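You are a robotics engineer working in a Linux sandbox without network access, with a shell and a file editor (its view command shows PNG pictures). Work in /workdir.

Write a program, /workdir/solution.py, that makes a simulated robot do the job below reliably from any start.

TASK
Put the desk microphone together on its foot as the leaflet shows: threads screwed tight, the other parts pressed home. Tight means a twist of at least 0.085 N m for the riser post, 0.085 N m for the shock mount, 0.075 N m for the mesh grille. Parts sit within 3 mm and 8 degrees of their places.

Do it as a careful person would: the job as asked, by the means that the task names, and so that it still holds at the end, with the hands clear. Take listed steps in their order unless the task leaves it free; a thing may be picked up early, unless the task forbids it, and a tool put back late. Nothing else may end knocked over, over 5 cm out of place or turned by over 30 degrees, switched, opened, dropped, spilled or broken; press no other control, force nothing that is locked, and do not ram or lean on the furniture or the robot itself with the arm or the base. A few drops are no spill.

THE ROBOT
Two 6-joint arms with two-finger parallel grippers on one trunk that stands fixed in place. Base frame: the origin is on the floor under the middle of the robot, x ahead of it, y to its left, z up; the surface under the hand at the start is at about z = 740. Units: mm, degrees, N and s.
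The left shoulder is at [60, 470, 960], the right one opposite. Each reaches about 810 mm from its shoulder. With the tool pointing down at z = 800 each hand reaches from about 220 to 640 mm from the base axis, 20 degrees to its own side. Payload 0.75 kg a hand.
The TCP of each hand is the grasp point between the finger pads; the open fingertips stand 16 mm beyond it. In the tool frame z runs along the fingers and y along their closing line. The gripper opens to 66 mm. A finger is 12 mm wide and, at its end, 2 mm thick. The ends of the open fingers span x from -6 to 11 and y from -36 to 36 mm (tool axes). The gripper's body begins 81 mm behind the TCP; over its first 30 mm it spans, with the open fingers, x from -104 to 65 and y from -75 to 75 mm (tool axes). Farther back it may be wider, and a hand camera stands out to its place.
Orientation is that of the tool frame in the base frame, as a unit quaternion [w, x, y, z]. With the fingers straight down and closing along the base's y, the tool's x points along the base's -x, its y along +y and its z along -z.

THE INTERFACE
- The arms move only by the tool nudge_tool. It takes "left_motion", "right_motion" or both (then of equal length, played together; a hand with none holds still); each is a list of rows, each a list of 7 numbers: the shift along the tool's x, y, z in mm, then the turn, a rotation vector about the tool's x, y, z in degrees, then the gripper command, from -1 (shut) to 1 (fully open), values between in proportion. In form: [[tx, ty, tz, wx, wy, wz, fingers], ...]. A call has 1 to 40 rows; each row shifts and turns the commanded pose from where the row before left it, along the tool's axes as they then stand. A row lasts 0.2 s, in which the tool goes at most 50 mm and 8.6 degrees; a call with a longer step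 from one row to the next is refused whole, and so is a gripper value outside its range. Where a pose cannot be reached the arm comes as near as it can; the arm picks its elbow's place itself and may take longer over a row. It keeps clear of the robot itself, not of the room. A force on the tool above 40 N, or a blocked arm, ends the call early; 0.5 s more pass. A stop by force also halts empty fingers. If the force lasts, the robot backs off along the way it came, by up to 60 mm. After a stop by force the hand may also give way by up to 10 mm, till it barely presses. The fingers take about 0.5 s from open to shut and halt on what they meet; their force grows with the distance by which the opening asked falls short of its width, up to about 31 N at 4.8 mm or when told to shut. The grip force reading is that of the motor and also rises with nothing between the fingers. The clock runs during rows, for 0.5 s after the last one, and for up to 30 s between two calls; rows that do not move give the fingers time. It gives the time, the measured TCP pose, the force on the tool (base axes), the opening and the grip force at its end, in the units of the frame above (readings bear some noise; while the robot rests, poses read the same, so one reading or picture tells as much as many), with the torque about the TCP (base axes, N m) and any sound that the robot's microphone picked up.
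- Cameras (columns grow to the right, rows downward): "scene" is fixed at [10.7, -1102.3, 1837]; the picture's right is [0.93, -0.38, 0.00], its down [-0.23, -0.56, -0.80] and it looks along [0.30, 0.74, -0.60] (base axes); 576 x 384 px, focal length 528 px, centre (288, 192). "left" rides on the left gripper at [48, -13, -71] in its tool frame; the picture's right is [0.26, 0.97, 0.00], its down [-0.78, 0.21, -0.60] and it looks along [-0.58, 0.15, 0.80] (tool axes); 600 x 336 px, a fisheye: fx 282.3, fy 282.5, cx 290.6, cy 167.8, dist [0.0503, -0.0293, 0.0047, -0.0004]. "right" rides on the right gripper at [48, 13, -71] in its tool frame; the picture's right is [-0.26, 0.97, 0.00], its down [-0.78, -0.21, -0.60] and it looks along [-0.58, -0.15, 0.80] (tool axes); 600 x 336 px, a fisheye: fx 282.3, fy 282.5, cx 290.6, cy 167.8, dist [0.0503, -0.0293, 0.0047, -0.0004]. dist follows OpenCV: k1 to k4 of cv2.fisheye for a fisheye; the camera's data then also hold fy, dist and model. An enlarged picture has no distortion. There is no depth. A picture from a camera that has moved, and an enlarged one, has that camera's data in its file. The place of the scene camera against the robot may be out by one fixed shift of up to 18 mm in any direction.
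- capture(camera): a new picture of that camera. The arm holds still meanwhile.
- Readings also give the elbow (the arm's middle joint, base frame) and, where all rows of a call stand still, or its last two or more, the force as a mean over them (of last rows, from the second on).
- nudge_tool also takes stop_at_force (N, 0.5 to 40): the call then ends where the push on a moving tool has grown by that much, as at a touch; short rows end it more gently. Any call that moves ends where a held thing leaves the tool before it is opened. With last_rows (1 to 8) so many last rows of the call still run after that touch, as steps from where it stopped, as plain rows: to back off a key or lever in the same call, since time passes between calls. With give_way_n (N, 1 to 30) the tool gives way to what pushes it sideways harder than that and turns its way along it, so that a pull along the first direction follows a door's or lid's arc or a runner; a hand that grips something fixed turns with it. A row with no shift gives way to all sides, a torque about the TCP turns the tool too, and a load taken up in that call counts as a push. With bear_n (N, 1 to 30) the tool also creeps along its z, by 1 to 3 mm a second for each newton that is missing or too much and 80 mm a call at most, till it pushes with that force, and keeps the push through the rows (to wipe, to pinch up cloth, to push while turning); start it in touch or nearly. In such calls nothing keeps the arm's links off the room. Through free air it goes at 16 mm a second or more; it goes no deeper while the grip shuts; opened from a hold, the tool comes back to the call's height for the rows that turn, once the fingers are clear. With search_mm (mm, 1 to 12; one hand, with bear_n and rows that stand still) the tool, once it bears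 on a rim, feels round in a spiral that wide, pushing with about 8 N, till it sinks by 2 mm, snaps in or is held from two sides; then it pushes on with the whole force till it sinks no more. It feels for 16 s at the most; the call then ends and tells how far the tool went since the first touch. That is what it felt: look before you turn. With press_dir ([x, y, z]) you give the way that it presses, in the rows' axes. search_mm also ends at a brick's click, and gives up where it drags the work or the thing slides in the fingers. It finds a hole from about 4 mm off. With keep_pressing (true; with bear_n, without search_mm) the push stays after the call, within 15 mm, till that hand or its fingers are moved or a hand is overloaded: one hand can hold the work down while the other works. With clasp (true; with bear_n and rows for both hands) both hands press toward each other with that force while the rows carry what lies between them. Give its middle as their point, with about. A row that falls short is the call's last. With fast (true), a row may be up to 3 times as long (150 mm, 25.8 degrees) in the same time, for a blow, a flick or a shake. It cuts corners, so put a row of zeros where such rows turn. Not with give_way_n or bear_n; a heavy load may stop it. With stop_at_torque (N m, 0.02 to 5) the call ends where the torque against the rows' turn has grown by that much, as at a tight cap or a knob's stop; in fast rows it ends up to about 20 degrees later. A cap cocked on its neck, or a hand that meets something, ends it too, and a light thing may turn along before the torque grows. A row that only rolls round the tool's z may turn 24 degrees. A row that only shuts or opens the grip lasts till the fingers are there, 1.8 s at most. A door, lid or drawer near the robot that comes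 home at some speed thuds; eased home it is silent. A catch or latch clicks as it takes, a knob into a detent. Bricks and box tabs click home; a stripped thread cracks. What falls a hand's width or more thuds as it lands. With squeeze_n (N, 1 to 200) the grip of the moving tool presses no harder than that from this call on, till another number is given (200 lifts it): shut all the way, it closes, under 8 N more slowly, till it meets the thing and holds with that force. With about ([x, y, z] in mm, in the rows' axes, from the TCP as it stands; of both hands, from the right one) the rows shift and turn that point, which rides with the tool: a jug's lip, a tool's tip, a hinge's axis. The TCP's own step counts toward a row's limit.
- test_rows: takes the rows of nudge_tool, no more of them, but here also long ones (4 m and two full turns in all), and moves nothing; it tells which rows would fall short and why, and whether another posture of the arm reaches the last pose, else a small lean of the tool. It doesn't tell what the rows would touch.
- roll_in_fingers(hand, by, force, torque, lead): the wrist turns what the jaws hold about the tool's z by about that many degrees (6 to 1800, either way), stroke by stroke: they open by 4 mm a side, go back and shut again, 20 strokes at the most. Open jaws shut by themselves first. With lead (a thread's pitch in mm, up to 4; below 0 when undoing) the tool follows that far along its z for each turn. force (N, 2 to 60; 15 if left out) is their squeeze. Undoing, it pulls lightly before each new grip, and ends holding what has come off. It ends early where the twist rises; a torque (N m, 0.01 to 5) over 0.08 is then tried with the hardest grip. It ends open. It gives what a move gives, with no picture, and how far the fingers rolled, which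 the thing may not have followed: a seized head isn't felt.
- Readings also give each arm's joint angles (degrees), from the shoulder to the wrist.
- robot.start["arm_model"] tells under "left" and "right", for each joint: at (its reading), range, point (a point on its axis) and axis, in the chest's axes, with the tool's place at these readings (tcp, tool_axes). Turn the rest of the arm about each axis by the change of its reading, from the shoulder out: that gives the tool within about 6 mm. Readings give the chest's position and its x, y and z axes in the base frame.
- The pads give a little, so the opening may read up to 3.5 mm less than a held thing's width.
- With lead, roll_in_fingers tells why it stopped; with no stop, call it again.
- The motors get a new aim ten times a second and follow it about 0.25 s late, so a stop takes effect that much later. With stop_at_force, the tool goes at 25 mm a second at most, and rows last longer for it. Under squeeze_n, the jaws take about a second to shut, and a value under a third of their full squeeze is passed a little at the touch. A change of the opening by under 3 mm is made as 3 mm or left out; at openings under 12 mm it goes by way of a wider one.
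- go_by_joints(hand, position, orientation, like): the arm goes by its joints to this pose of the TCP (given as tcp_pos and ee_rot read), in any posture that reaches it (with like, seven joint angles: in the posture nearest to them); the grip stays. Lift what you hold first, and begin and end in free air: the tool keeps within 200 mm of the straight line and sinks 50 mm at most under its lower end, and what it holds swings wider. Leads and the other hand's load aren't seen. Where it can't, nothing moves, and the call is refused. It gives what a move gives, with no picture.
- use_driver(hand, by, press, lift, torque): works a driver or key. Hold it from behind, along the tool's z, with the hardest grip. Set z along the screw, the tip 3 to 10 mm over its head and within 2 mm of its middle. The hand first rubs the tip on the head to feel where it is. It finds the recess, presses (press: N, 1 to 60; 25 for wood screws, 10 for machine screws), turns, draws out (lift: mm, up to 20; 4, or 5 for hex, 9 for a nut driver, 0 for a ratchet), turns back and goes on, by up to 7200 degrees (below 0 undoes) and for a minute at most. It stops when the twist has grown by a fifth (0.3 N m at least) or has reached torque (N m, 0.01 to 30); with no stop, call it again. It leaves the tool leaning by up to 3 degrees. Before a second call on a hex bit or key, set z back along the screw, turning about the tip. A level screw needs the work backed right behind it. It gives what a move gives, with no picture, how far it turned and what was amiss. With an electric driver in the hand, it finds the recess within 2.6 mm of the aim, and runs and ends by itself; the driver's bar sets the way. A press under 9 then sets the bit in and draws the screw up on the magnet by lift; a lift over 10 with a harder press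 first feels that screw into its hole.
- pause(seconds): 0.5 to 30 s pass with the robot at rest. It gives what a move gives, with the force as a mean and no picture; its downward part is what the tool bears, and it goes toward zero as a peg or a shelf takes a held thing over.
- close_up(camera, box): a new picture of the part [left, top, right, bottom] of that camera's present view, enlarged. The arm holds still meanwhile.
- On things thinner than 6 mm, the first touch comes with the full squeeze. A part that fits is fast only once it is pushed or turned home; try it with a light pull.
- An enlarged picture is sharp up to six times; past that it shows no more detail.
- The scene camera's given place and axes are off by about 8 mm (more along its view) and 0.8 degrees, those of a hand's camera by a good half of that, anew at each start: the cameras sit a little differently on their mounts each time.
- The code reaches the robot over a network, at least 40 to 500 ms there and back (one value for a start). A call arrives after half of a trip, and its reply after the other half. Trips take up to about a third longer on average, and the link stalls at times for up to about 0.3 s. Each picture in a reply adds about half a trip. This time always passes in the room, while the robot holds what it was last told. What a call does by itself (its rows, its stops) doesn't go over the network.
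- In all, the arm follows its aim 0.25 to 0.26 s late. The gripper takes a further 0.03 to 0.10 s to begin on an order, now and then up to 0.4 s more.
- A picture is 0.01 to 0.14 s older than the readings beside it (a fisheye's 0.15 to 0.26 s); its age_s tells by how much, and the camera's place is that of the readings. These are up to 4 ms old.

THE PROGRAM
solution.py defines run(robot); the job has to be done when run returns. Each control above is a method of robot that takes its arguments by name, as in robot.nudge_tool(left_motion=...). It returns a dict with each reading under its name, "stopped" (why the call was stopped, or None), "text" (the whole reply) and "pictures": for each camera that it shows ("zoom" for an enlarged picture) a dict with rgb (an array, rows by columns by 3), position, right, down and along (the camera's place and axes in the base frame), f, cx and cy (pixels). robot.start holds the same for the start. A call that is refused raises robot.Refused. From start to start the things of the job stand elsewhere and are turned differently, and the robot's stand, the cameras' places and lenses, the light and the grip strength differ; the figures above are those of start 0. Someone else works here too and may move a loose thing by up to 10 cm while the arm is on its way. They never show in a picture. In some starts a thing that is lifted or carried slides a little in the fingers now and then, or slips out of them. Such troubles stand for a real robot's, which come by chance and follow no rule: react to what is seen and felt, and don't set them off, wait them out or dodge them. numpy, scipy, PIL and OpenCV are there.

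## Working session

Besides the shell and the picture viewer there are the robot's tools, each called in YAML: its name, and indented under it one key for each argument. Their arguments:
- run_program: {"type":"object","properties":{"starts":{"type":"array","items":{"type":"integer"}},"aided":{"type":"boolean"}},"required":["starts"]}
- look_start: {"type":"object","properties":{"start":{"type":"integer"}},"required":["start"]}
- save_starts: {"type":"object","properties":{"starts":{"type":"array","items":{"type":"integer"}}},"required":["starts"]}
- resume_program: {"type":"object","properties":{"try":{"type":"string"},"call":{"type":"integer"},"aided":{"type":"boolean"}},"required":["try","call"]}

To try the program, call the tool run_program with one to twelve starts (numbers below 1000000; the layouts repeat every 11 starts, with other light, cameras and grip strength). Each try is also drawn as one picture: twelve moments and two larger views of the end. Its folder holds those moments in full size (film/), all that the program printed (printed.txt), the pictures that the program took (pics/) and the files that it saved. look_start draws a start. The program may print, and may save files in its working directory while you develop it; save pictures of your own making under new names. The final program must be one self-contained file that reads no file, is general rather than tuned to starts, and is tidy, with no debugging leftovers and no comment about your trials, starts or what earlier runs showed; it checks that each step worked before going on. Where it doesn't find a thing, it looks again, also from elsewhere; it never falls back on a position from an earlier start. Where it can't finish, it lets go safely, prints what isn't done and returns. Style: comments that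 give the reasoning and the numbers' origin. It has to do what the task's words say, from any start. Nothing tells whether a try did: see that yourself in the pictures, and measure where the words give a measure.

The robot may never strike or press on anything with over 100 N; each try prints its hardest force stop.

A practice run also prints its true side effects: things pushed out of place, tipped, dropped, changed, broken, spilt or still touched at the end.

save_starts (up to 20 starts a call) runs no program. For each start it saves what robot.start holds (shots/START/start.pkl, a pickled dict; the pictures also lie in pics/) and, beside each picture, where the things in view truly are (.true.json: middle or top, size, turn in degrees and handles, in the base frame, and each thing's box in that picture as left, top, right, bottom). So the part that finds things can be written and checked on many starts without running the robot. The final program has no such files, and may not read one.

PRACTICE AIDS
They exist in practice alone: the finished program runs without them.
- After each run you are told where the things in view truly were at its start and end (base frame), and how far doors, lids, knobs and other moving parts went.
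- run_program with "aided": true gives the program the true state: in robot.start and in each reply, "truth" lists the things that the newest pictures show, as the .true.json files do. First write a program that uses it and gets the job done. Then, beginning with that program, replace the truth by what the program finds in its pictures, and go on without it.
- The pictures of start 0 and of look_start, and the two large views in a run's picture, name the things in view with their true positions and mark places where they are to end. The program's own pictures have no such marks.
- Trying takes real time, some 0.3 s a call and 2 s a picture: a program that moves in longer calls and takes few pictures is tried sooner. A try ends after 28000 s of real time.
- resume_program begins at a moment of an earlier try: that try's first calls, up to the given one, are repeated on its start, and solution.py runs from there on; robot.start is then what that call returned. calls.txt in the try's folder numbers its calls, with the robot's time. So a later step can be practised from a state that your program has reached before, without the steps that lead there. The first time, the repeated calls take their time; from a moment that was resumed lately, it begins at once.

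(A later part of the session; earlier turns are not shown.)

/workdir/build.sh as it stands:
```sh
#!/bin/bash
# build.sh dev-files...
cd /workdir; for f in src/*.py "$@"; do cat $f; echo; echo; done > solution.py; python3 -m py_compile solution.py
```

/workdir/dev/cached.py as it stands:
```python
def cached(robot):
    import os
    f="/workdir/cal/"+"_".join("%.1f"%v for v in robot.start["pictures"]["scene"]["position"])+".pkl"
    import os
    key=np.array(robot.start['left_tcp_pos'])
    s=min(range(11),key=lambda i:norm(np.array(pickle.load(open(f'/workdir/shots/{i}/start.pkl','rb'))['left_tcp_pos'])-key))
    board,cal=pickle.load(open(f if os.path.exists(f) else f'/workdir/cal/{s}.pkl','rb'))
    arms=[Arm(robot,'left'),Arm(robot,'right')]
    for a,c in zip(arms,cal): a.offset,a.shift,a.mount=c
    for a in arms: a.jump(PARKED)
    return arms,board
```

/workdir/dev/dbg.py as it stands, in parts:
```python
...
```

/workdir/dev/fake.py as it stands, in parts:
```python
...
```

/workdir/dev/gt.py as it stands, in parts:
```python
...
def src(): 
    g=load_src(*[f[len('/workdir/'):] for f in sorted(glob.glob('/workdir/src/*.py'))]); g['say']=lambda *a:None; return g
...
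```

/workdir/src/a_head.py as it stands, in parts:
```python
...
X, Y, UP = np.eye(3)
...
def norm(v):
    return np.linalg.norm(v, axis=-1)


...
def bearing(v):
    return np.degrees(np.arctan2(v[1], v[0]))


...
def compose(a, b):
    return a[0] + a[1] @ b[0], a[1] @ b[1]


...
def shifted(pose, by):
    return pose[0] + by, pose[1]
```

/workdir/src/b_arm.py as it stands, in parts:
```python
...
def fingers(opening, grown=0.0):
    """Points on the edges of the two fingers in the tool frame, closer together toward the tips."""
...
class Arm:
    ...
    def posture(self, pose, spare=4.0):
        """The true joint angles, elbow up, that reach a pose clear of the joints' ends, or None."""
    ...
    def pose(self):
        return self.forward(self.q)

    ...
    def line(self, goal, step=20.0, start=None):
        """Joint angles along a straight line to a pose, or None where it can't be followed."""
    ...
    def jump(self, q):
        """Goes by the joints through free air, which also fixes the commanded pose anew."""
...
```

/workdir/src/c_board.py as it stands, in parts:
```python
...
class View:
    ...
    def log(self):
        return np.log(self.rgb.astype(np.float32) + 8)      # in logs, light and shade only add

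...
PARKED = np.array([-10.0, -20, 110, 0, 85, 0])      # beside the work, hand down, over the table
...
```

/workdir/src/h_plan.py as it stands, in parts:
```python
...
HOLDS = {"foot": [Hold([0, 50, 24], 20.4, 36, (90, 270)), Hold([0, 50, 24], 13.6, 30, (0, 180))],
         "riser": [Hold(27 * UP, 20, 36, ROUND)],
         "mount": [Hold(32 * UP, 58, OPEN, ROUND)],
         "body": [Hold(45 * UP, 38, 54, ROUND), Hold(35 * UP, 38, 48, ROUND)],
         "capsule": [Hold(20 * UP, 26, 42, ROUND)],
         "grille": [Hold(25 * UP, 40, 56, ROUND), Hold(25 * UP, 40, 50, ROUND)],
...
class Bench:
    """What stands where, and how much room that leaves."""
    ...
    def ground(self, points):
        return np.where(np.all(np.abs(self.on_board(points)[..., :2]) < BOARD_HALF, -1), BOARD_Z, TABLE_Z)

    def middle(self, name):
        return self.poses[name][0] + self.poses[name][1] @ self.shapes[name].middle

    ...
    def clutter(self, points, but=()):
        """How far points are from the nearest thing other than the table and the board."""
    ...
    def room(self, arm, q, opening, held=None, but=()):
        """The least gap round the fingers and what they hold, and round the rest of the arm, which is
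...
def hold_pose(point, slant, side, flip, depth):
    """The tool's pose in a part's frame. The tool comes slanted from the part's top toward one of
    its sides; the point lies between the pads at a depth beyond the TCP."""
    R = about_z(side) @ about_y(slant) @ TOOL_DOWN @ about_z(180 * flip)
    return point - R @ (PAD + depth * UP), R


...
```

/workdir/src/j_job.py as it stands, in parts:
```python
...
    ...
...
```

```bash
# ---------------------------------------------------------------------------------------------

class Hands(Eyes):
    """Takes parts, and puts them down where and how they are easier to take."""

    hold = None                        # the hold in which the working hand has its part

    def close_on(self, name, plan):
        """Goes to a planned grasp, corrects it by a last look, and shuts the fingers."""
        bench, arm, hold = self.bench, plan.arm, plan.hold
        self.use(arm)
        self.hold, arm.opening = hold, hold.opening
        say("take", name, arm.side, plan.q, round(plan.cost, 1), hold.point)  #D
        bench.travel(arm, arm.posture(backed(plan.pose, APPROACH)))
        place = lambda: bench.poses[name][0] + bench.poses[name][1] @ hold.point
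        planned = place()
        self.confirm(name, [self.look(name, planned, min(SHAPES[name].radius + 15, 55))])
        goal = shifted(plan.pose, place() - planned)
        arm.move(backed(goal, 25), step=10)
        arm.settle(backed(goal, 25), within=1.2)
        arm.move(goal, step=5, free=False)
        say("  at", goal[0] - arm.pose[0], arm.force)  #D
        self.shut(name)
        # Shutting has centred the part and turned it square to the closing line.
        p, R = compose(inverse(arm.pose), bench.poses[name])
        square = swing(R[:, 2], R[:, 2] * [1, 0, 1]) @ R
        return (p + R @ hold.point) * [1, 0, 1] - square @ hold.point, square

    def shut(self, name, squeeze=None):
        width = self.arm.grip(0, squeeze_n=squeeze or (12 if name == "foam" else 200))
        say("  width", width)  #D
        if not -(12 if name == "foam" else 5) < width - self.hold.width < 3:      # the pads give by 3.5 mm
            raise Trouble(f"the fingers shut to {width} mm on the {name}")

    def take(self, name, plan):
        arm = plan.arm
        arm.held = name, self.close_on(name, plan)
        arm.move(shifted(arm.pose, 38 * UP), step=6, free=False)
        del self.bench.poses[name]

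    def let_go(self):
        """Opens the fingers and draws the hand back."""
        arm = self.arm
        if arm.held:
            self.bench.poses[arm.held[0]], arm.held = compose(arm.pose, arm.held[1]), None
        arm.grip(self.hold.opening, squeeze_n=200)
        arm.move(backed(arm.pose, APPROACH - 8), step=8)

    def bring_over(self, poses, height):
        """Carries the held part to a height above the best of some poses, and looks how it lies in
        the fingers by then. Returns the tool's pose that puts it there."""
        arm = self.arm
        for look in (True, False):
            plan = next(placings(self.bench, arm, *arm.held, self.hold, poses(arm.held[1])), None)
            above = plan and arm.posture(shifted(plan.pose, height * UP))
            if above is None:
                raise Trouble(f"the {arm.held[0]} can't be brought to its place as it is held")
            self.bench.travel(arm, above)
            if look:
                self.look_in_hand(self.hold.point)
        return plan.pose

    def put(self, poses):
        arm = self.arm
        goal = self.bring_over(poses, 35)
        arm.move(shifted(goal, 8 * UP), step=8)
        arm.settle(shifted(goal, 8 * UP), arm.held[1][0], within=2)
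        arm.move(shifted(goal, -1.0 * UP), step=2.5, free=False)
        say("put", arm.held[0], arm.q, goal[0] - arm.pose[0], arm.force)  #D
        self.let_go()

    def places(self, arm, name, upright):
        """What gives the poses in which to put down a part, from how it is held."""
        spots = free_spots(self.bench, arm, name, self.chance)
        return lambda held: standing(spots) if upright else lying(self.bench, arm, name, held, spots)

    def shift(self, name):
        """Stands a part up within easy reach. Where no grasp allows that, lays it so that one will."""
        bench = self.bench
        options = [(True, (0, 15, 30, 42, 48, 52, 55, 58, 62))] if SHAPES[name].round else []
        for upright, slants in options + [(False, range(50, 141, 10))]:
            places = {arm: self.places(arm, name, upright) for arm in self.arms}
            for plan in itertools.islice(grasps(bench, self.arms, name, slants, HOLDS[name], self.chance), 40):
                held = compose(inverse(plan.pose), bench.poses[name])
                if any(placings(bench, plan.arm, name, held, plan.hold, places[plan.arm](held))):
                    self.take(name, plan)
                    return self.put(places[plan.arm])
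        raise Trouble(f"there is no way to take the {name}")

    def slide_foot(self, spin):
        """Slides the foot by its socket as far toward its home as one grasp allows; it is too heavy to lift."""
        bench = self.bench
        plans = itertools.islice(grasps(bench, self.arms, "foot", (0, 15, 30, 45), HOLDS["foot"], self.chance), 24)
        ways = [(plan.cost + max(map(awkwardness, path)) - done, plan, path) for plan in plans for done, path in slides(bench, plan, spin)]
        for _, plan, path in sorted(ways, key=lambda way: way[0]):
            arm = plan.arm
            if all(bench.room(arm, q, plan.hold.opening, but=["foot"]) > 3 for q in path):
                held = self.close_on("foot", plan)
                arm.follow(path, free=False, push=6 * unit((HOME - bench.poses["foot"][0]) * [1, 1, 0]))
                say("  slid", len(path), arm.forward(path[-1])[0] - arm.pose[0], path[-1] - arm.q, arm.force, arm.width)  #D
                arm.relax()
                bench.poses["foot"] = compose(arm.pose, held)
                return self.let_go()
        raise Trouble("there is no way to slide the foot")

    def recover(self):
        """After a setback: puts down what is still held, and brings the hand into free air."""
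        arm = self.arm
        if arm.held and arm.width < 3:
            name = arm.held[0]
            p = arm.pose[0] * [1, 1, 0]
            self.bench.poses[name], arm.held = (p + self.bench.ground(p) * UP, np.eye(3)), None
        if arm.held:
            name, held = arm.held
            self.bench.poses.pop(name, None)
            for height in (50, 30, 15):
                if arm.line(shifted(arm.pose, height * UP)):
                    arm.move(shifted(arm.pose, height * UP), step=6, free=False)
                    break
            for upright in (SHAPES[name].round, False):
                places = self.places(arm, name, upright)
                if any(placings(self.bench, arm, name, held, self.hold, places(held))):
                    return self.put(places)
            raise Trouble(f"there is no place for the {name}")
        if arm.opening == 0:
            arm.relax()
            arm.grip(self.hold.opening, squeeze_n=200)
        if self.bench.room(arm, arm.q, arm.width) < 20 and arm.line(backed(arm.pose, 45)):
            arm.move(backed(arm.pose, 45), step=8)


# ---------------------------------------------------------------------------------------------
# Putting the microphone together
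# ---------------------------------------------------------------------------------------------

class Job(Hands):
    def __init__(self, robot):
        super().__init__(robot)
        self.fitted = []

    def seat(self, name):
        return compose(self.bench.poses["foot"], (JOINTS[name].seat, np.eye(3)))

    def seats(self, name):
        p, R = self.seat(name)
        return standing([p]) if SHAPES[name].round else [(0, (p, frame(UP, side * R[:, 1]))) for side in (1, -1)]

    def on_stack(self, name):
        miss = self.bench.poses[name][0] - self.seat(name)[0]
        return norm(miss[:2]) < 8 and miss[2] > -8

    def bring_foot(self):
        """Clears the way, and slides the foot home with its socket toward the arm that will bring the
        filter: that hand comes from outside, slanted, and has to pass the robot's platform."""
        bench = self.bench
        for _ in range(8):
            self.study("foot")
            p, R = bench.poses["foot"]
            spin = (-75 * self.filter_arm.sign - bearing(R[:, 1]) + 180) % 360 - 180
            if norm(p - HOME) < 20 and abs(spin) < 25:
                return
            blocks = lambda name: name in JOINTS and name not in self.fitted and not self.on_stack(name) and bench.in_the_way(bench.middle(name), min(SHAPES[name].radius, 40))
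            blocking = [name for name in bench.poses if blocks(name)]
            for name in blocking:
                self.study(name)
                if blocks(name):
                    self.shift(name)
            self.slide_foot(spin)
        raise Trouble("the foot doesn't get to its place")

    def fitting_grasp(self, name):
        """A grasp in which a part can be put on and fastened, or None."""
        slants = (0,) if SHAPES[name].round else (58, 62, 66, 54)
        for plan in itertools.islice(grasps(self.bench, self.arms, name, slants, HOLDS[name][:1], self.chance), 20):
            held = compose(inverse(plan.pose), self.bench.poses[name])
            if any(placings(self.bench, plan.arm, name, held, plan.hold, self.seats(name))):
                return plan

    def fetch(self, name):
        for _ in range(5):
            self.study(name)
            plan = self.fitting_grasp(name)
            if plan:
                return self.take(name, plan)
            self.shift(name)
        raise Trouble(f"the {name} can't be brought to lie well")

    def height(self, name):
        """How far the held part is above its seat."""
        return (compose(self.arm.pose, self.arm.held[1])[0] - self.seat(name)[0])[2]

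    def insert(self, name):
        """Sets the held part on what takes it, so far that it stays there."""
        bench, arm, (seat, entry) = self.bench, self.arm, JOINTS[name]
        top = bench.shapes["foot"].height - seat[2] if SHAPES[name].round else entry
        # The target is measured in nearly the posture of the fitting, so that the arm's errors cancel,
        # and from both sides, past the held part.
        goal = self.bring_over(lambda held: self.seats(name), top + 18)
        views = []
        for side in (1, -1):
            for aside in (55, 30, 0):
                q = arm.posture(shifted(goal, (top + 18) * UP + 20 * unit(goal[1][:, 0] * [1, 1, 0]) + side * aside * goal[1][:, 1]))
                if q is not None:
                    bench.travel(arm, q)
                    views.append(self.look("foot", self.seat(name)[0] + (top - 18) * UP, 45))
                    break
        self.confirm("foot", views, doubt=(4, 4, 1.5, 0.3, 0.3, 2))
        bottom = arm.held[1][0]
        goal = shifted(goal, self.seat(name)[0] - goal[0] - goal[1] @ bottom)
        bench.travel(arm, arm.posture(shifted(goal, (top + 14) * UP)))
        for height in sorted({top + 4, entry + 4}, reverse=True):
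            arm.move(shifted(goal, height * UP), step=5)
            miss = arm.settle(shifted(goal, height * UP), bottom, within=0.8)
            say("  hover", height, miss, arm.q)  #D
        save_state(self, "hover_" + name, goal=goal)  #D
        arm.move(shifted(goal, (entry - 9) * UP), step=2, free=False)
        status(self, "  down", name)  #D
        if self.height(name) > entry - 2:
            down = [float(v) for v in arm.pose[1].T @ -UP]
            arm.take(self.robot.nudge_tool(**{f"{arm.side}_motion": [[0, 0, 0, 0, 0, 0, -1]] * 3}, bear_n=8, search_mm=4, press_dir=down))
            status(self, "  searched", name)  #D
            arm.lose_aim()
            arm.relax()
            if self.height(name) > entry - 2:
                raise Trouble(f"the {name} doesn't go on")

    def press(self, name):
        """Pushes the held part down, harder each time that it stops, till a firm push moves it no more."""
        arm, force = self.arm, 4
        while force < 25 and self.height(name) > -6:
            before = self.height(name)
            arm.move(shifted(arm.pose, -np.clip(before, 3, 10) * UP), step=2, free=False, push=-force * UP, rest=2)
            status(self, f"  press {force}", name)  #D
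            force += 6 * (before - self.height(name) < 2.5)
        arm.relax()
        self.let_go()

    def screw(self, name):
        """Turns the part in strokes till it twists the wrist back."""
        arm, hold, bench = self.arm, self.hold, self.bench
        bench.poses[name], arm.held = compose(arm.pose, arm.held[1]), None
        axis = lambda: arm.pose[1].T @ (bench.poses[name][0] - arm.pose[0]) * [1, 0, 0]
        arm.relax()
        total = 0  #D
        for _ in range(8):
            arm.grip(hold.opening, squeeze_n=200)
            arm.twist(PAD, -135 - arm.sign * arm.q[5])
            self.confirm(name, [self.look(name, arm.pose[0] + 15 * arm.pose[1][:, 2], 45)], doubt=(2, 2, 1.5, 1, 1, 1))
            R = frame(-UP, arm.pose[1][:, 1])
            arm.settle((bench.poses[name][0] + hold.point - R @ (PAD + 4 * UP), R), PAD)
            point = axis()
            self.shut(name, THREADS[name])
            arm.wait(2)
            held = compose(inverse(arm.pose), bench.poses[name])
            q0 = arm.q[5]  #D
            try:
                arm.twist(point, 270, push=5, lead=PITCH, stop_at_torque=0.1)
                seated = False
            except Trouble:
                seated = True
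            total += abs(arm.q[5] - q0)  #D
            bench.poses[name] = compose(arm.pose, held)
            status(self, f"  stroke {total:.0f} {seated} {point[0]:.1f}", name)  #D
            if seated:
                # The stop lets the wrist spring back, so a plain short turn follows. What the torque
                # reading drops by as the fingers open is the twist that the part was left with.
                arm.twist(point, 18, push=5)
                arm.wait(3)
                twisted = arm.torque
                q0 = arm.q[5]  #D
                arm.grip(hold.opening, squeeze_n=200)
                arm.wait(2)
                say("  twist", round(arm.torque - twisted, 3), round(arm.q[5] - q0, 2), truth(self, name))  #D
                if arm.torque - twisted > 0.11:
                    return self.let_go()
        raise Trouble(f"the {name} doesn't get tight")

    def check(self, name):
        """Looks from two sides whether a part sits at its seat; if so, it counts as part of the stack."""
        bench, shape = self.bench, SHAPES[name]
        stack = stack_of([other for other in self.fitted + [name] if SHAPES[other].round])
        seat, _ = self.seat(name)
        views = self.views(name, seat + 15 * UP, 190, 65, slope=58)
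        foot, _ = fit_pose(stack, bench.poses["foot"], views, (4, 4, 1.5, 0.5, 0.5, 2))
        bench.poses["foot"] = foot
        seat, R = self.seat(name)
        pose, support = max((fit_pose(shape, (seat + rise * UP, R), views, (2, 2, 4, 3, 3, 3)) for rise in (0, 4, 9)), key=lambda fit: fit[1])
        say("check", name, round(support, 2), pose[0] - seat, round(angle_between(pose[1][:, 2], R[:, 2]), 1), "foot", foot[0], truth(self, name), truth(self, "foot"))  #D
        if support < SUPPORTED:
            bench.poses[name] = foot[0] + 80 * X, np.eye(3)
            raise Trouble(f"the {name} is not on the microphone")
        bench.poses[name] = pose
        if norm(pose[0] - seat) > 2.5 or angle_between(pose[1][:, 2], R[:, 2]) > 5:
            raise Trouble(f"the {name} is not home")
        self.fitted.append(name)
        if shape.round:
            bench.shapes["foot"] = stack
            del bench.poses[name]

    def fit(self, name):
        arm = self.arm
        if self.setbacks or not self.fitted:
            was_on = self.on_stack(name) and compose(inverse(self.bench.poses["foot"]), self.bench.poses[name])
            self.bring_foot()
            if was_on:
                self.bench.poses[name] = compose(self.bench.poses["foot"], was_on)
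        save_state(self, "begin_" + name)  #D
        if self.on_stack(name):
            plan = self.fitting_grasp(name)
            if plan is None:
                raise Trouble(f"the {name} can't be taken again")
            plan.arm.held = name, self.close_on(name, plan)
            del self.bench.poses[name]
        else:
            self.fetch(name)
            self.insert(name)
        self.screw(name) if name in THREADS else self.press(name)
        self.check(name)

    def assemble(self):
        self.filter_arm = self.nearest_arm(self.bench.middle("filter"))
        for name in JOINTS:
            self.setbacks = 0
            while name not in self.fitted:
                try:
                    if self.setbacks:
                        self.recover()
                    self.fit(name)
                except Trouble as trouble:
                    print(f"{name}: {trouble}")
                    say("TROUBLE", trouble)  #D
                    self.setbacks += 1
                    if self.setbacks > MAX_SETBACKS:
                        raise
        self.bench.travel(self.arm, PARKED)
E
cat > dev/dbg.py <<'E'


# ---- development only ----
TN={'foot':'stand foot','riser':'riser post','mount':'shock mount','body':'microphone body','capsule':'microphone capsule','grille':'mesh grille','foam':'foam windscreen','filter':'pop filter'}
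LOGF=open('dbg.txt','w'); ROBOT=None; MAX_SETBACKS=6
def say(*a): print('%4d %3d'%(len(ROBOT.log)-1,ROBOT.npic),*a,file=LOGF,flush=True)
def truth(job,n):
    t=ROBOT.truth.get(TN[n]); return t and '<%d %d %d y%d t%d>'%(*t['centre'],t['yaw'],t['tilt']) or ''
def status(job,tag,n):
    a=job.arm; r=ROBOT.log[-1][2]; P=compose(a.pose,a.held[1]) if a.held else job.bench.poses[n]
    ex=[l[:110] for l in r['text'].split('\n') if l and not l.startswith(('left','right','chest','time','truth'))][:3]
    say(tag,P[0]-job.seat(n)[0],'F',a.force,'Tz %.2f'%a.torque,'w',a.width,truth(job,n),truth(job,'foot'),*ex)
def save_state(job,tag,**kw):
    A=[{k:v for k,v in a.__dict__.items() if k!='robot'} for a in job.arms]
    J={k:v for k,v in job.__dict__.items() if k not in('robot','arms','arm','bench','filter_arm','hold')}
    pickle.dump((A,J,job.arms.index(job.arm),job.arms.index(job.filter_arm),job.hold and tuple(job.hold),job.bench.board,job.bench.poses,ROBOT.truth,dict(ROBOT.start),kw),open('state_%d_%s.pkl'%(len(ROBOT.log)-1+BASE,tag),'wb')); say('STATE',tag,len(ROBOT.log)-1+BASE)
BASE=0
def load_state(robot,f):
    global BASE
    BASE=int(f.split('state_')[1].split('_')[0])
    A,J,i,k,hold,board,poses,T,start,kw=pickle.load(open(f,'rb')); robot.start=start; robot.truth={**T,**robot.truth}
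    job=Job.__new__(Job); job.__dict__.update(J); job.robot=robot; job.arms=[]
    for d in A: a=Arm.__new__(Arm); a.__dict__.update(d); a.robot=robot; job.arms.append(a)
    job.arm=job.arms[i]; job.filter_arm=job.arms[k]; job.hold=hold and Hold(*hold); job.bench=Bench(board); job.bench.poses=poses
    job.bench.shapes['foot']=stack_of([n for n in job.fitted if SHAPES[n].round]); return job,kw
def harness(robot,f):
    global ROBOT
    ROBOT=Log(robot); t0=time.time(); c0=time.process_time()
    try: f(ROBOT)
    except Exception: traceback.print_exc(file=LOGF); print(traceback.format_exc()[-300:])
    finally: say('END robot %.0f s, real %.0f s, cpu %.0f s'%(ROBOT.t,time.time()-t0,time.process_time()-c0)); ROBOT.save()
E
cat > dev/full.py <<'E'
def main(robot):
    job=Job(robot); job.set_up(); job.assemble(); print('done')
def run(robot): harness(robot,main)
E
mv src/i_job.py src/i_eyes.py; ./build.sh dev/log.py dev/dbg.py dev/full.py
cat > dev/fake.py <<'E'
# kinematic dry run of the planning with true poses
import sys,time,traceback; sys.path.insert(0,'/workdir/dev')
from gt import *
G=src(); globals().update({k:v for k,v in G.items() if not k.startswith('__')}); GT=pickle.load(open('dev/gt.pkl','rb'))
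G['say']=lambda *a:print('   ',*a) if VERB and not str(a[0]).startswith('  ') else None; G['truth']=lambda *a:''; G['status']=lambda *a:None; G['save_state']=lambda *a,**k:None; G['MAX_SETBACKS']=2
VERB='-v' in sys.argv
class R:
    class Refused(Exception): pass
def follow(s,path,**k):
    s.reading=path[-1]-s.offset; s.rows=getattr(s,'rows',0)+len(path)
    if s.opening>0: s.width=s.opening
def grip(s,o,**k): s.opening=o; s.width=o if o else JOB.hold.width; return s.width
Arm.follow=follow; Arm.grip=grip; Arm.relax=lambda s:None; Arm.wait=lambda s,r=0:None
Arm.settle=lambda s,g,*a,**k:np.zeros(3)
Job.look=lambda s,*a:1
def study(s,n):
    b=s.bench; s.use(s.nearest_arm(b.middle(n))); sh=b.shapes[n]; V=s.views(n,b.middle(n),135+sh.radius,0)
    if len(V)<2: print('      only',len(V),'views',n)
Job.study=study; Job.confirm=lambda s,*a,**k:None; Job.look_in_hand=lambda s,p:None
def fasten(s,n): s.arm.move(shifted(s.arm.pose,-s.height(n)*UP)); s.let_go()
Job.screw=Job.press=fasten
def check(s,n):
    V=s.views(n,s.seat(n)[0]+15*UP,190,65,slope=58)
    if len(V)<2: print('      only',len(V),'views check',n)
    s.fitted.append(n)
    if SHAPES[n].round: s.bench.shapes['foot']=stack_of(s.fitted); del s.bench.poses[n]
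Job.check=check
_co=Job.close_on
def co(s,n,p): TAKES.append('%s%s%.0f'%(n[:4],p.arm.side[0].upper(),p.cost)); return _co(s,n,p)
Job.close_on=co
for s in [int(a) for a in sys.argv[1:] if a[0]!='-']:
    r=R(); r.start=pickle.load(open(f'shots/{s%11}/start.pkl','rb')); JOB=j=Job(r); TAKES=[]
    board,cal=pickle.load(open(f'runs/013_start{s}/cal.pkl','rb'))
    for a,c in zip(j.arms,cal): a.offset,a.shift,a.mount=c; a.reading=PARKED-a.offset
    j.bench=Bench(board); j.bench.poses={n:v[0] for n,v in GT[s].items()}; t0=time.time()
    try: j.assemble()
    except Exception: print(traceback.format_exc()[-400:])
    print(s,'%.0fs'%(time.time()-t0),sum(getattr(a,'rows',0) for a in j.arms),*TAKES,flush=True)
E
python3 dev/fake.py -v 11; python3 dev/fake.py 12 13 14 15 16 17 18 19 20 21
```

```text
    take foot left [ 43.68  60.67  44.29   0.59  75.41 -45.95] 1.1 [0, 50, 24]
    take riser right [42.32 61.57 47.83  2.63 87.72 43.67] 1.2 [ 0.  0. 27.]
    put riser [  -1.71   54.95   81.81   48.71   88.62 -144.34] [-0.06  0.    1.13] [-0.2 -0.3  0.6]
    take riser right [ 19.7   32.33 102.71   0.    44.96  -0.3 ] 0.0 [ 0.  0. 27.]
    take mount left [  -6.42   46.89   96.74   56.03   73.74 -137.93] 2.7 [ 0.  0. 32.]
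    take body left [ 19.91  60.13  49.15   8.08  51.97 -22.79] 0.1 [ 0.  0. 45.]
    put body [  12.56   25.8   122.16   37.47   33.28 -109.31] [-0.11  0.03  1.09] [0.1 0.4 0.4]
    take body left [ 35.58  35.66 105.32 -26.43  59.07 -36.65] 0.4 [ 0.  0. 45.]
    put body [   3.26   50.81   86.79   37.4    94.99 -152.36] [-0.07  0.    1.13] [0.1 0.4 0.4]
    take body left [ 22.87  22.64 116.47   0.    40.89   2.87] 0.0 [ 0.  0. 45.]
    take capsule left [35.07 41.73 83.61 -0.08 54.86 -4.88] 0.0 [ 0.  0. 20.]
    take grille right [ 48.19  60.82  46.15 -11.99  69.94  76.71] 0.2 [ 0.  0. 25.]
    put grille [ 24.11  32.65 104.74 -14.8   42.54  95.04] [-0.1  -0.04  1.1 ] [-0.2 -0.3  0.6]
    take grille right [ 34.91  36.85 104.6  -43.11  50.58 -53.49] 0.6 [ 0.  0. 25.]
    put grille [   1.18   56.5    75.75   41.39   92.14 -144.75] [-0.06 -0.    1.13] [-0.2 -0.3  0.6]
    take grille right [ 19.7   32.6  102.72  -0.    44.68  -0.3 ] 0.0 [ 0.  0. 25.]
    take foam right [35.43 44.47 75.19  0.19 60.15 -4.67] 0.0 [ 0.  0. 32.]
filter: there is no way to take the filter
    TROUBLE there is no way to take the filter
filter: there is no way to take the filter
    TROUBLE there is no way to take the filter
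filter: there is no way to take the filter
    TROUBLE there is no way to take the filter
Traceback (most recent call last):
  File "/workdir/dev/fake.py", line 36, in <module>
    try: j.assemble()
         ~~~~~~~~~~^^
  File "<string>", line 1780, in assemble
  File "<string>", line 1767, in fit
  File "<string>", line 1637, in fetch
  File "<string>", line 1540, in shift
Trouble: there is no way to take the filter

11 13s 1764 footL1 riseR1 riseR0 mounL3 bodyL0 bodyL0 bodyL0 capsL0 grilR0 grilR1 grilR0 foamR0
filter: there is no way to take the filter
filter: there is no way to take the filter
filter: there is no way to take the filter
Traceback (most recent call last):
  File "/workdir/dev/fake.py", line 36, in <module>
    try: j.assemble()
         ~~~~~~~~~~^^
  File "<string>", line 1780, in assemble
  File "<string>", line 1767, in fit
  File "<string>", line 1637, in fetch
  File "<string>", line 1540, in shift
Trouble: there is no way to take the filter

12 8s 1853 grilR0 footL1 riseL1 riseL0 riseL0 mounL0 bodyL2 bodyL0 capsR0 capsR0 grilR0 foamR0
body: there is no way to take the body
body: there is no way to take the body
body: there is no way to take the body
Traceback (most recent call last):
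  File "/workdir/dev/fake.py", line 36, in <module>
    try: j.assemble()
         ~~~~~~~~~~^^
  File "<string>", line 1780, in assemble
  File "<string>", line 1767, in fit
  File "<string>", line 1637, in fetch
  File "<string>", line 1540, in shift
Trouble: there is no way to take the body

13 5s 971 riseR0 footL0 riseR0 riseR0 mounL0
filter: the filter can't be brought to lie well
filter: the filter can't be brought to lie well
filter: the filter can't be brought to lie well
Traceback (most recent call last):
  File "/workdir/dev/fake.py", line 36, in <module>
    try: j.assemble()
         ~~~~~~~~~~^^
  File "<string>", line 1780, in assemble
  File "<string>", line 1767, in fit
  File "<string>", line 1638, in fetch
Trouble: the filter can't be brought to lie well

14 21s 3282 grilR1 footL1 riseL0 riseL0 riseL0 mounL0 bodyL1 bodyL0 bodyL0 capsL0 grilR0 foamR0 foamR0 filtL4 filtL0 filtL0 filtL0 filtL0 filtL0 filtL0 filtL0 filtL1 filtL0 filtL0 filtL0 filtL0 filtL0 filtL1
body: there is no way to take the body
body: there is no way to take the body
body: there is no way to take the body
Traceback (most recent call last):
  File "/workdir/dev/fake.py", line 36, in <module>
    try: j.assemble()
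         ~~~~~~~~~~^^
  File "<string>", line 1780, in assemble
  File "<string>", line 1767, in fit
  File "<string>", line 1637, in fetch
  File "<string>", line 1540, in shift
Trouble: there is no way to take the body

15 4s 736 footR1 riseL1 riseL0 mounL0
filter: there is no way to take the filter
filter: there is no way to take the filter
filter: there is no way to take the filter
Traceback (most recent call last):
  File "/workdir/dev/fake.py", line 36, in <module>
    try: j.assemble()
         ~~~~~~~~~~^^
  File "<string>", line 1780, in assemble
  File "<string>", line 1767, in fit
  File "<string>", line 1637, in fetch
  File "<string>", line 1540, in shift
Trouble: there is no way to take the filter

16 10s 1774 footL1 riseL4 riseL0 mounL0 bodyL1 bodyL1 bodyL0 capsL0 grilR0 grilR0 grilR0 foamR0
body: there is no way to take the body
body: there is no way to take the body
body: there is no way to take the body
Traceback (most recent call last):
  File "/workdir/dev/fake.py", line 36, in <module>
    try: j.assemble()
         ~~~~~~~~~~^^
  File "<string>", line 1780, in assemble
  File "<string>", line 1767, in fit
  File "<string>", line 1637, in fetch
  File "<string>", line 1540, in shift
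Trouble: there is no way to take the body

17 5s 762 footR1 riseR2 riseR0 mounL0
filter: there is no way to take the filter
filter: there is no way to take the filter
filter: there is no way to take the filter
Traceback (most recent call last):
  File "/workdir/dev/fake.py", line 36, in <module>
    try: j.assemble()
         ~~~~~~~~~~^^
  File "<string>", line 1780, in assemble
  File "<string>", line 1767, in fit
  File "<string>", line 1637, in fetch
  File "<string>", line 1540, in shift
Trouble: there is no way to take the filter

18 8s 1759 footL0 riseL2 riseL0 mounL0 bodyL5 bodyL1 bodyL0 capsL0 grilR1 grilR0 foamR0 foamR0
body: there is no free way for the left arm
body: there is no free way for the left arm
body: there is no free way for the left arm
t call last):
  File "/workdir/dev/fake.py", line 36, in <module>
    try: j.assemble()
         ~~~~~~~~~~^^
  File "<string>", line 1779, in assemble
  File "<string>", line 1575, in recover
  File "<string>", line 1517, in put
  File "<string>", line 1510, in bring_over
  File "<string>", line 1146, in travel
  File "<string>", line 1142, in route
Trouble: there is no free way for the left arm

19 6s 729 capsL0 footL0 riseL0 riseL0 mounL0 bodyL0 bodyL2
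filter: there is no free way for the right arm
filter: there is no free way for the right arm
filter: there is no free way for the right arm
 <module>
    try: j.assemble()
         ~~~~~~~~~~^^
  File "<string>", line 1780, in assemble
  File "<string>", line 1770, in fit
  File "/workdir/dev/fake.py", line 23, in check
    V=s.views(n,s.seat(n)[0]+15*UP,190,65,slope=58)
  File "<string>", line 1391, in views
  File "<string>", line 1146, in travel
  File "<string>", line 1142, in route
Trouble: there is no free way for the right arm

20 8s 2015 riseL0 footR1 riseL0 riseL0 mounL0 bodyL1 bodyL0 capsL0 grilR1 grilR0 foamR0 filtR4 filtR0 filtR2 filtR2
filter: there is no free way for the right arm
filter: there is no free way for the right arm
filter: there is no free way for the right arm
 <module>
    try: j.assemble()
         ~~~~~~~~~~^^
  File "<string>", line 1780, in assemble
  File "<string>", line 1770, in fit
  File "/workdir/dev/fake.py", line 23, in check
    V=s.views(n,s.seat(n)[0]+15*UP,190,65,slope=58)
  File "<string>", line 1391, in views
  File "<string>", line 1146, in travel
  File "<string>", line 1142, in route
Trouble: there is no free way for the right arm

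21 9s 2000 footR0 riseL1 riseL0 mounL0 bodyL0 bodyL0 bodyL0 capsR1 capsR0 grilR1 grilR0 foamR0 filtR4 filtR0 filtR2 filtR2
```

```bash
cd /workdir; cat > dev/t5.py <<'E'
import sys,time,traceback; sys.path.insert(0,'/workdir/dev')
from gt import *
G=src(); globals().update({k:v for k,v in G.items() if not k.startswith('__')}); GT=pickle.load(open('dev/gt.pkl','rb'))
class R: pass
for s,n in [(13,'body'),(15,'body'),(17,'body'),(18,'body'),(11,'filter'),(12,'filter'),(16,'filter'),(20,'filter')]:
    r=R(); r.start=pickle.load(open(f'shots/{s%11}/start.pkl','rb')); j=Job(r)
    board,cal=pickle.load(open(f'runs/013_start{s}/cal.pkl','rb'))
    for a,c in zip(j.arms,cal): a.offset,a.shift,a.mount=c; a.reading=PARKED-a.offset
    B=Bench(board); B.poses={k:v[0] for k,v in GT[s].items() if k==n or k=='filter' or (n=='body' and k in('capsule','grille','foam'))}
    p,Rr=B.poses[n]; print(s,n,p,Rr[:,2],[ (norm((B.middle(n)-a.shoulder)[:2]).round(),round(bearing(B.middle(n)-a.shoulder))) for a in j.arms])
    out=[]
    for a in j.arms:
        for hold in HOLDS[n]:
            for slant in range(20,161,10):
                for side in hold.sides:
                    for flip in (0,1):
                        for depth in (8,12):
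                            P=compose(B.poses[n],hold_pose(hold.point,slant,side,flip,depth)); q=a.posture(P,7)
                            if q is None or P[1][2,2]>-0.3: continue
                            F=np.vstack(fingers(hold.opening))@P[1].T+P[0]
                            out.append((B.room(a,q,hold.opening),(F[:,2]-B.ground(F)).min(),B.clutter(F).min(),a.side,hold.point[2],slant,flip,depth,np.degrees(np.arcsin(P[1][2,1])),np.degrees(np.arccos(-P[1][2,2])),q,bool(a.line(shifted(P,40*UP),start=q))))
    out.sort(key=lambda o:-o[0])
    for o in out[:5]: print('   room %.1f fg %.1f fc %.1f %s h%d slant %d flip %d depth %d skew %.0f tilt %.0f'%o[:10],o[10].round(),o[11])
E
python3 dev/t5.py
```

```text
13 body [667.94 127.02 766.38] [ 0.01 -1.    0.  ] [(np.float64(717.0), -32), (np.float64(828.0), 43)]
   room -8.9 fg -7.0 fc 4.8 left h35 slant 110 flip 1 depth 12 skew 60 tilt 62 [  36.   63.   64. -123.   14.   52.] True
   room -9.2 fg -7.0 fc 4.8 left h35 slant 110 flip 0 depth 12 skew -60 tilt 62 [  35.   62.   65. -126.   14. -126.] True
15 body [650.09 138.81 766.82] [ 0.56 -0.83 -0.  ] [(np.float64(709.0), -31), (np.float64(841.0), 44)]
   room 4.8 fg 7.1 fc 4.8 left h35 slant 140 flip 1 depth 12 skew 10 tilt 51 [ 26.  62.  57.  54.  21. -80.] True
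   room 3.2 fg 3.3 fc 4.8 left h35 slant 130 flip 0 depth 12 skew -20 tilt 44 [ 30.  61.  56.   8.  20. 140.] True
   room 3.2 fg 3.3 fc 4.8 left h35 slant 130 flip 1 depth 12 skew 20 tilt 44 [ 30.  62.  54.   7.  21. -39.] True
   room 0.3 fg 0.4 fc 4.8 left h35 slant 130 flip 0 depth 8 skew -20 tilt 44 [ 30.  62.  54.   8.  20. 140.] True
   room 0.3 fg 0.4 fc 4.8 left h35 slant 130 flip 1 depth 8 skew 20 tilt 44 [ 30.  63.  52.   7.  21. -39.] True
17 body [657.8  -18.23 767.05] [-0.55  0.83  0.  ] [(np.float64(738.0), -38), (np.float64(752.0), 40)]
18 body [641.47 134.31 766.36] [ 1.   -0.02  0.  ] [(np.float64(703.0), -29), (np.float64(863.0), 44)]
   room 4.8 fg 7.1 fc 4.8 left h35 slant 130 flip 0 depth 12 skew 10 tilt 41 [  33.   63.   51.  -27.   30. -126.] True
   room 4.8 fg 6.8 fc 4.8 left h35 slant 140 flip 1 depth 12 skew -10 tilt 51 [ 34.  61.  58. -58.  22.  86.] True
   room 4.2 fg 4.3 fc 4.8 left h35 slant 140 flip 1 depth 8 skew -10 tilt 51 [ 34.  62.  57. -57.  22.  84.] True
   room 2.9 fg 3.0 fc 4.8 left h35 slant 130 flip 0 depth 12 skew 20 tilt 44 [  30.   60.   58.  -15.   19. -132.] True
   room 2.9 fg 3.0 fc 4.8 left h35 slant 130 flip 1 depth 12 skew -20 tilt 44 [ 30.  61.  56. -13.  20.  47.] True
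11 filter [645.51  53.48 764.27] [ 0. -1.  0.] [(np.float64(799.0), -43), (np.float64(707.0), 34)]
12 filter [647.43  46.4  763.5 ] [-0.02 -1.    0.  ] [(np.float64(803.0), -43), (np.float64(703.0), 34)]
16 filter [638.41  49.6  764.58] [-0. -1.  0.] [(np.float64(796.0), -43), (np.float64(699.0), 34)]
20 filter [638.23 -47.89 765.5 ] [-0. -1. -0.] [(np.float64(866.0), -48), (np.float64(649.0), 27)]
   room 6.2 fg 6.8 fc 6.2 right h70 slant 50 flip 0 depth 12 skew -20 tilt 44 [  23.   63.   52.   48.   42. -105.] True
   room 6.2 fg 7.3 fc 6.2 right h70 slant 60 flip 0 depth 12 skew -20 tilt 36 [ 26.  62.  50.  29.  42. -87.] True
   room 6.2 fg 7.3 fc 6.2 right h70 slant 60 flip 1 depth 12 skew 20 tilt 36 [25. 62. 50. 30. 41. 92.] True
   room 6.2 fg 6.4 fc 6.2 right h70 slant 70 flip 0 depth 12 skew -30 tilt 35 [ 31.  58.  58.   7.  29. -69.] True
   room 6.2 fg 6.4 fc 6.2 right h70 slant 70 flip 1 depth 12 skew 30 tilt 35 [ 30.  58.  59.   7.  28. 110.] True
```

```bash
cd /workdir; python3 - <<'E'
import pickle,glob,numpy as np
np.set_printoptions(suppress=True,precision=1,linewidth=200)
for f in sorted(glob.glob('runs/013_start*/cal.pkl')):
    b,c=pickle.load(open(f,'rb')); print(f[5:16],c[0][0],c[0][1],c[1][0],c[1][1])
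s=pickle.load(open('shots/3/start.pkl','rb')); print(s['arm_model']['left']['range'])
E
cat > dev/x.py <<'E'
def main(robot):
    arms,board=cached(robot); a=arms[1]
    for q2,q3,q5 in [(60,25,40),(66,25,35),(68,25,35),(69.5,25,35),(71,25,35),(73,25,35),(66,20,12),(66,20,7),(66,20,3),(66,20,25)]:
        q=np.array([15,q2,q3,0,q5,0.])+a.offset
        try:
            if q2==60: a.jump(q)
            else: a.follow(list(np.linspace(a.q,q,5)[1:]),free=False)
        except Trouble as e: say('T',e,robot.log[-1][2]['text'][:300])
        say(q2,q3,q5,a.reading,a.pose[0])
    for q5 in (95,102,108,115):
      for q6 in (0,90,160,-90,-160,0):
        q=np.array([15,30,50,0,q5,q6])+a.offset
        try: a.follow(list(np.linspace(a.q,q,24)[1:]),free=False)
        except Trouble as e: say('T',e,robot.log[-1][2]['text'][:200])
        say(q5,q6,a.reading)
def run(robot): harness(robot,main)
E
./build.sh dev/log.py dev/dbg.py dev/cached.py dev/x.py
```

```text
013_start11 [-0.6 -0.1  0.3  0.8 -0.3  4.1] [-0.   1.5  0.3] [-0.4 -0.1  0.2  2.2 -1.6 -1.1] [ 0.  -1.5  0.1]
013_start12 [ 0.5  0.1 -0.2  0.7 -2.  -0.1] [0.  4.3 0.3] [-2.7 -0.1 -0.4  7.2  1.2  1.1] [-0.  -4.3 -0.6]
013_start13 [-1.5 -0.3  0.5  3.3 -0.2  0.9] [0.  0.4 0. ] [ 0.9  0.2  0.1 -2.2 -1.5  1.1] [ 0.  -0.4  0.5]
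013_start14 [-1.1  0.1 -0.4  2.2  3.   0.3] [-0.   0.8 -0.6] [ 1.1 -0.1  0.1 -1.6 -0.8 -0. ] [-0.  -0.8 -1.1]
013_start15 [-0.1 -0.2  0.4 -0.3  1.7  0.4] [-0.  -1.6  0.4] [ 0.7  0.1 -0.3 -2.1  1.5  3.1] [-0.   1.6 -1.1]
013_start16 [-0.7 -0.1 -0.1  2.6  1.7  5. ] [ 0.   1.9 -0.1] [ 0.6 -0.1  0.2 -0.9  0.7 -1.2] [ 0.  -1.9  0.2]
013_start17 [-1.2 -0.1 -0.1  2.6  2.8 -0.2] [ 0.   1.7 -0.4] [ 0.5 -0.2  0.3  0.4 -0.4  2.8] [-0.  -1.7 -0.1]
013_start18 [ 0.4  0.1 -0.1 -1.1 -0.3 -2.5] [ 0.   1.3 -0.2] [-0.9 -0.2 -0.2  3.2 -0.1  0.1] [ 0.  -1.3 -0.8]
013_start19 [-0.2  0.  -0.1  0.1 -0.1 -5. ] [0.  0.7 0.1] [-0.7  0.1 -0.3  2.6 -0.4  2. ] [-0.  -0.7 -0.2]
013_start20 [ 1.4 -0.1  0.4 -4.2  0.6  0.8] [0.  0.1 0.3] [-0.7 -0.1  0.1  2.6  1.2  3.2] [-0.  -0.1  0.1]
013_start21 [-1.8  0.  -0.4  4.6  1.8  2.9] [ 0.   2.9 -0.5] [ 0.1  0.3 -0.6  1.3 -0.3 -0.5] [ 0.  -2.9 -0.1]
[[-175.0, 175.0], [-104.0, 70.0], [0.0, 0.0], [2.0, 178.0], [-175.0, 175.0], [-105.0, 126.0], [-175.0, 175.0]]
```

run_program:
  starts: [11]
  aided: true

```text
start 11: the program ran to its end; ended at 188 s after 40 calls; force stops 0; side effects: none; picture: runs/022_start11/film.png
truly, at the start (base frame, mm): stand foot middle [525.0, 70.0, 764.0], turned -90.0 degrees; riser post middle [427.0, -121.0, 755.0], turned -179.0 degrees; shock mount middle [455.0, 341.0, 761.0], turned 71.0 degrees; microphone body middle [642.0, 237.0, 767.0], turned -129.0 degrees; microphone capsule middle [456.0, 190.0, 763.0], turned -116.0 degrees; mesh grille middle [477.0, -60.0, 768.0], turned -115.0 degrees; foam windscreen middle [473.0, -178.0, 778.0], turned 180.0 degrees; pop filter middle [643.0, -48.0, 765.0], turned 0.0 degrees; beige project board middle [565.0, 70.0, 750.0], turned -90.0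 degrees
truly, at the end (base frame, mm): stand foot middle [525.0, 70.0, 764.0], turned -90.0 degrees; riser post middle [427.0, -121.0, 755.0], turned -179.0 degrees; shock mount middle [455.0, 341.0, 761.0], turned 71.0 degrees; microphone body middle [642.0, 237.0, 767.0], turned -129.0 degrees; microphone capsule middle [456.0, 190.0, 763.0], turned -116.0 degrees; mesh grille middle [477.0, -60.0, 768.0], turned -115.0 degrees; foam windscreen middle [473.0, -178.0, 778.0], turned 180.0 degrees; pop filter middle [643.0, -48.0, 765.0], turned 0.0 degrees
```

```bash
cd /workdir; cat runs/022*/dbg.txt | cut -c1-260
```

```text
   3   0 60 25 40 [15.14 59.76 24.49 -0.08 39.79 -0.26] [ 789.83 -274.41  983.09]
   4   0 66 25 35 [15.2  65.71 25.19  0.22 34.58 -0.08] [ 796.91 -271.68  913.64]
   5   0 68 25 35 [14.93 67.6  24.96 -0.52 34.66  0.52] [ 796.67 -276.91  890.1 ]
   6   0 69.5 25 35 [14.86 69.   25.42  0.33 34.33 -0.48] [ 794.18 -276.86  868.77]
   7   0 71 25 35 [15.08 70.37 25.35 -0.3  34.56  0.13] [ 791.12 -275.92  850.54]
   8   0 T the right arm was stopped: out of reach time_s: 16.9
left_tcp_pos: [326.1, 518.0, 1065.9]
left_ee_rot: [0.046, -0.045, 0.998, 0.012]
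left_force: [4.2, 1.0, 0.7]
left_ft_torque: [-0.05, 0.06, 0.05]
left_gripper_width: 65.9
left_finger_force: 0.1
left_joint angles: [-9.6, -20.3, 0.0, 109.8, -0.8, 85.2, -4.5]
left_elbow: [11.9, 462.0, 1261.9
   8   0 73 25 35 [15.14 70.11 28.57  0.1  32.56  0.3 ] [ 786.64 -275.7   833.99]
   9   0 66 20 12 [15.17 68.49 18.58 -0.18 12.88  0.01] [ 831.2  -266.33 1001.39]
  10   0 66 20 7 [15.06 68.   19.89 -1.77  7.87  1.34] [ 833.15 -268.64 1014.21]
  11   0 66 20 3 [15.06 67.98 19.71 -0.29  3.75 -0.18] [ 833.59 -268.45 1030.32]
  12   0 66 20 25 [15.03 67.78 19.75  0.01 25.57  0.23] [ 819.25 -269.63  958.57]
  13   0 95 0 [15.   32.13 48.91  0.   95.59  0.29]
  14   0 95 90 [14.95 32.07 49.09 -0.05 96.37 89.99]
  15   0 95 160 [ 14.85  31.94  49.31   0.07  95.78 159.97]
  17   0 95 -90 [ 14.73  31.72  49.5    0.07  95.58 -90.26]
  18   0 95 -160 [  14.65   31.68   49.64    0.18   95.65 -160.4 ]
  19   0 95 0 [14.65 31.64 49.29  0.11 95.68 -0.24]
  20   0 102 0 [ 14.55  31.55  49.01   0.2  102.98  -0.22]
  21   0 102 90 [ 14.51  31.54  49.08  -0.03 102.78  89.61]
  22   0 102 160 [ 14.5   31.45  49.3    0.13 102.65 159.82]
  24   0 102 -90 [ 14.66  31.41  49.41   0.09 102.7  -89.85]
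  25   0 102 -160 [  14.54   31.34   49.31    0.12  102.79 -159.96]
  26   0 102 0 [ 14.58  31.33  48.91   0.19 102.98   0.12]
  27   0 108 0 [ 14.39  31.29  49.2    0.29 108.72   0.24]
  28   0 108 90 [ 14.59  31.23  48.92   0.09 109.5   89.97]
  29   0 108 160 [ 14.52  31.24  48.85   0.18 109.33 160.33]
  31   0 108 -90 [ 14.58  31.21  48.54   0.14 109.3  -89.85]
  32   0 108 -160 [  14.59   31.19   48.29    0.03  109.5  -159.79]
  33   0 108 0 [ 14.47  31.2   48.42   0.19 109.14   0.11]
  34   0 115 0 [ 14.43  31.18  48.6    0.24 116.37   0.49]
  35   0 115 90 [ 14.39  31.18  48.18   0.18 116.53  90.19]
  36   0 115 160 [ 14.5   31.19  48.09   0.04 116.59 160.33]
  38   0 115 -90 [ 14.53  31.14  48.08   0.28 116.61 -89.68]
  39   0 115 -160 [  14.42   31.12   48.7     0.27  116.21 -159.59]
  40   0 115 0 [ 14.47  31.1   48.31   0.28 116.38   0.51]
  40   0 END robot 187 s, real 186 s, cpu 1 s
```

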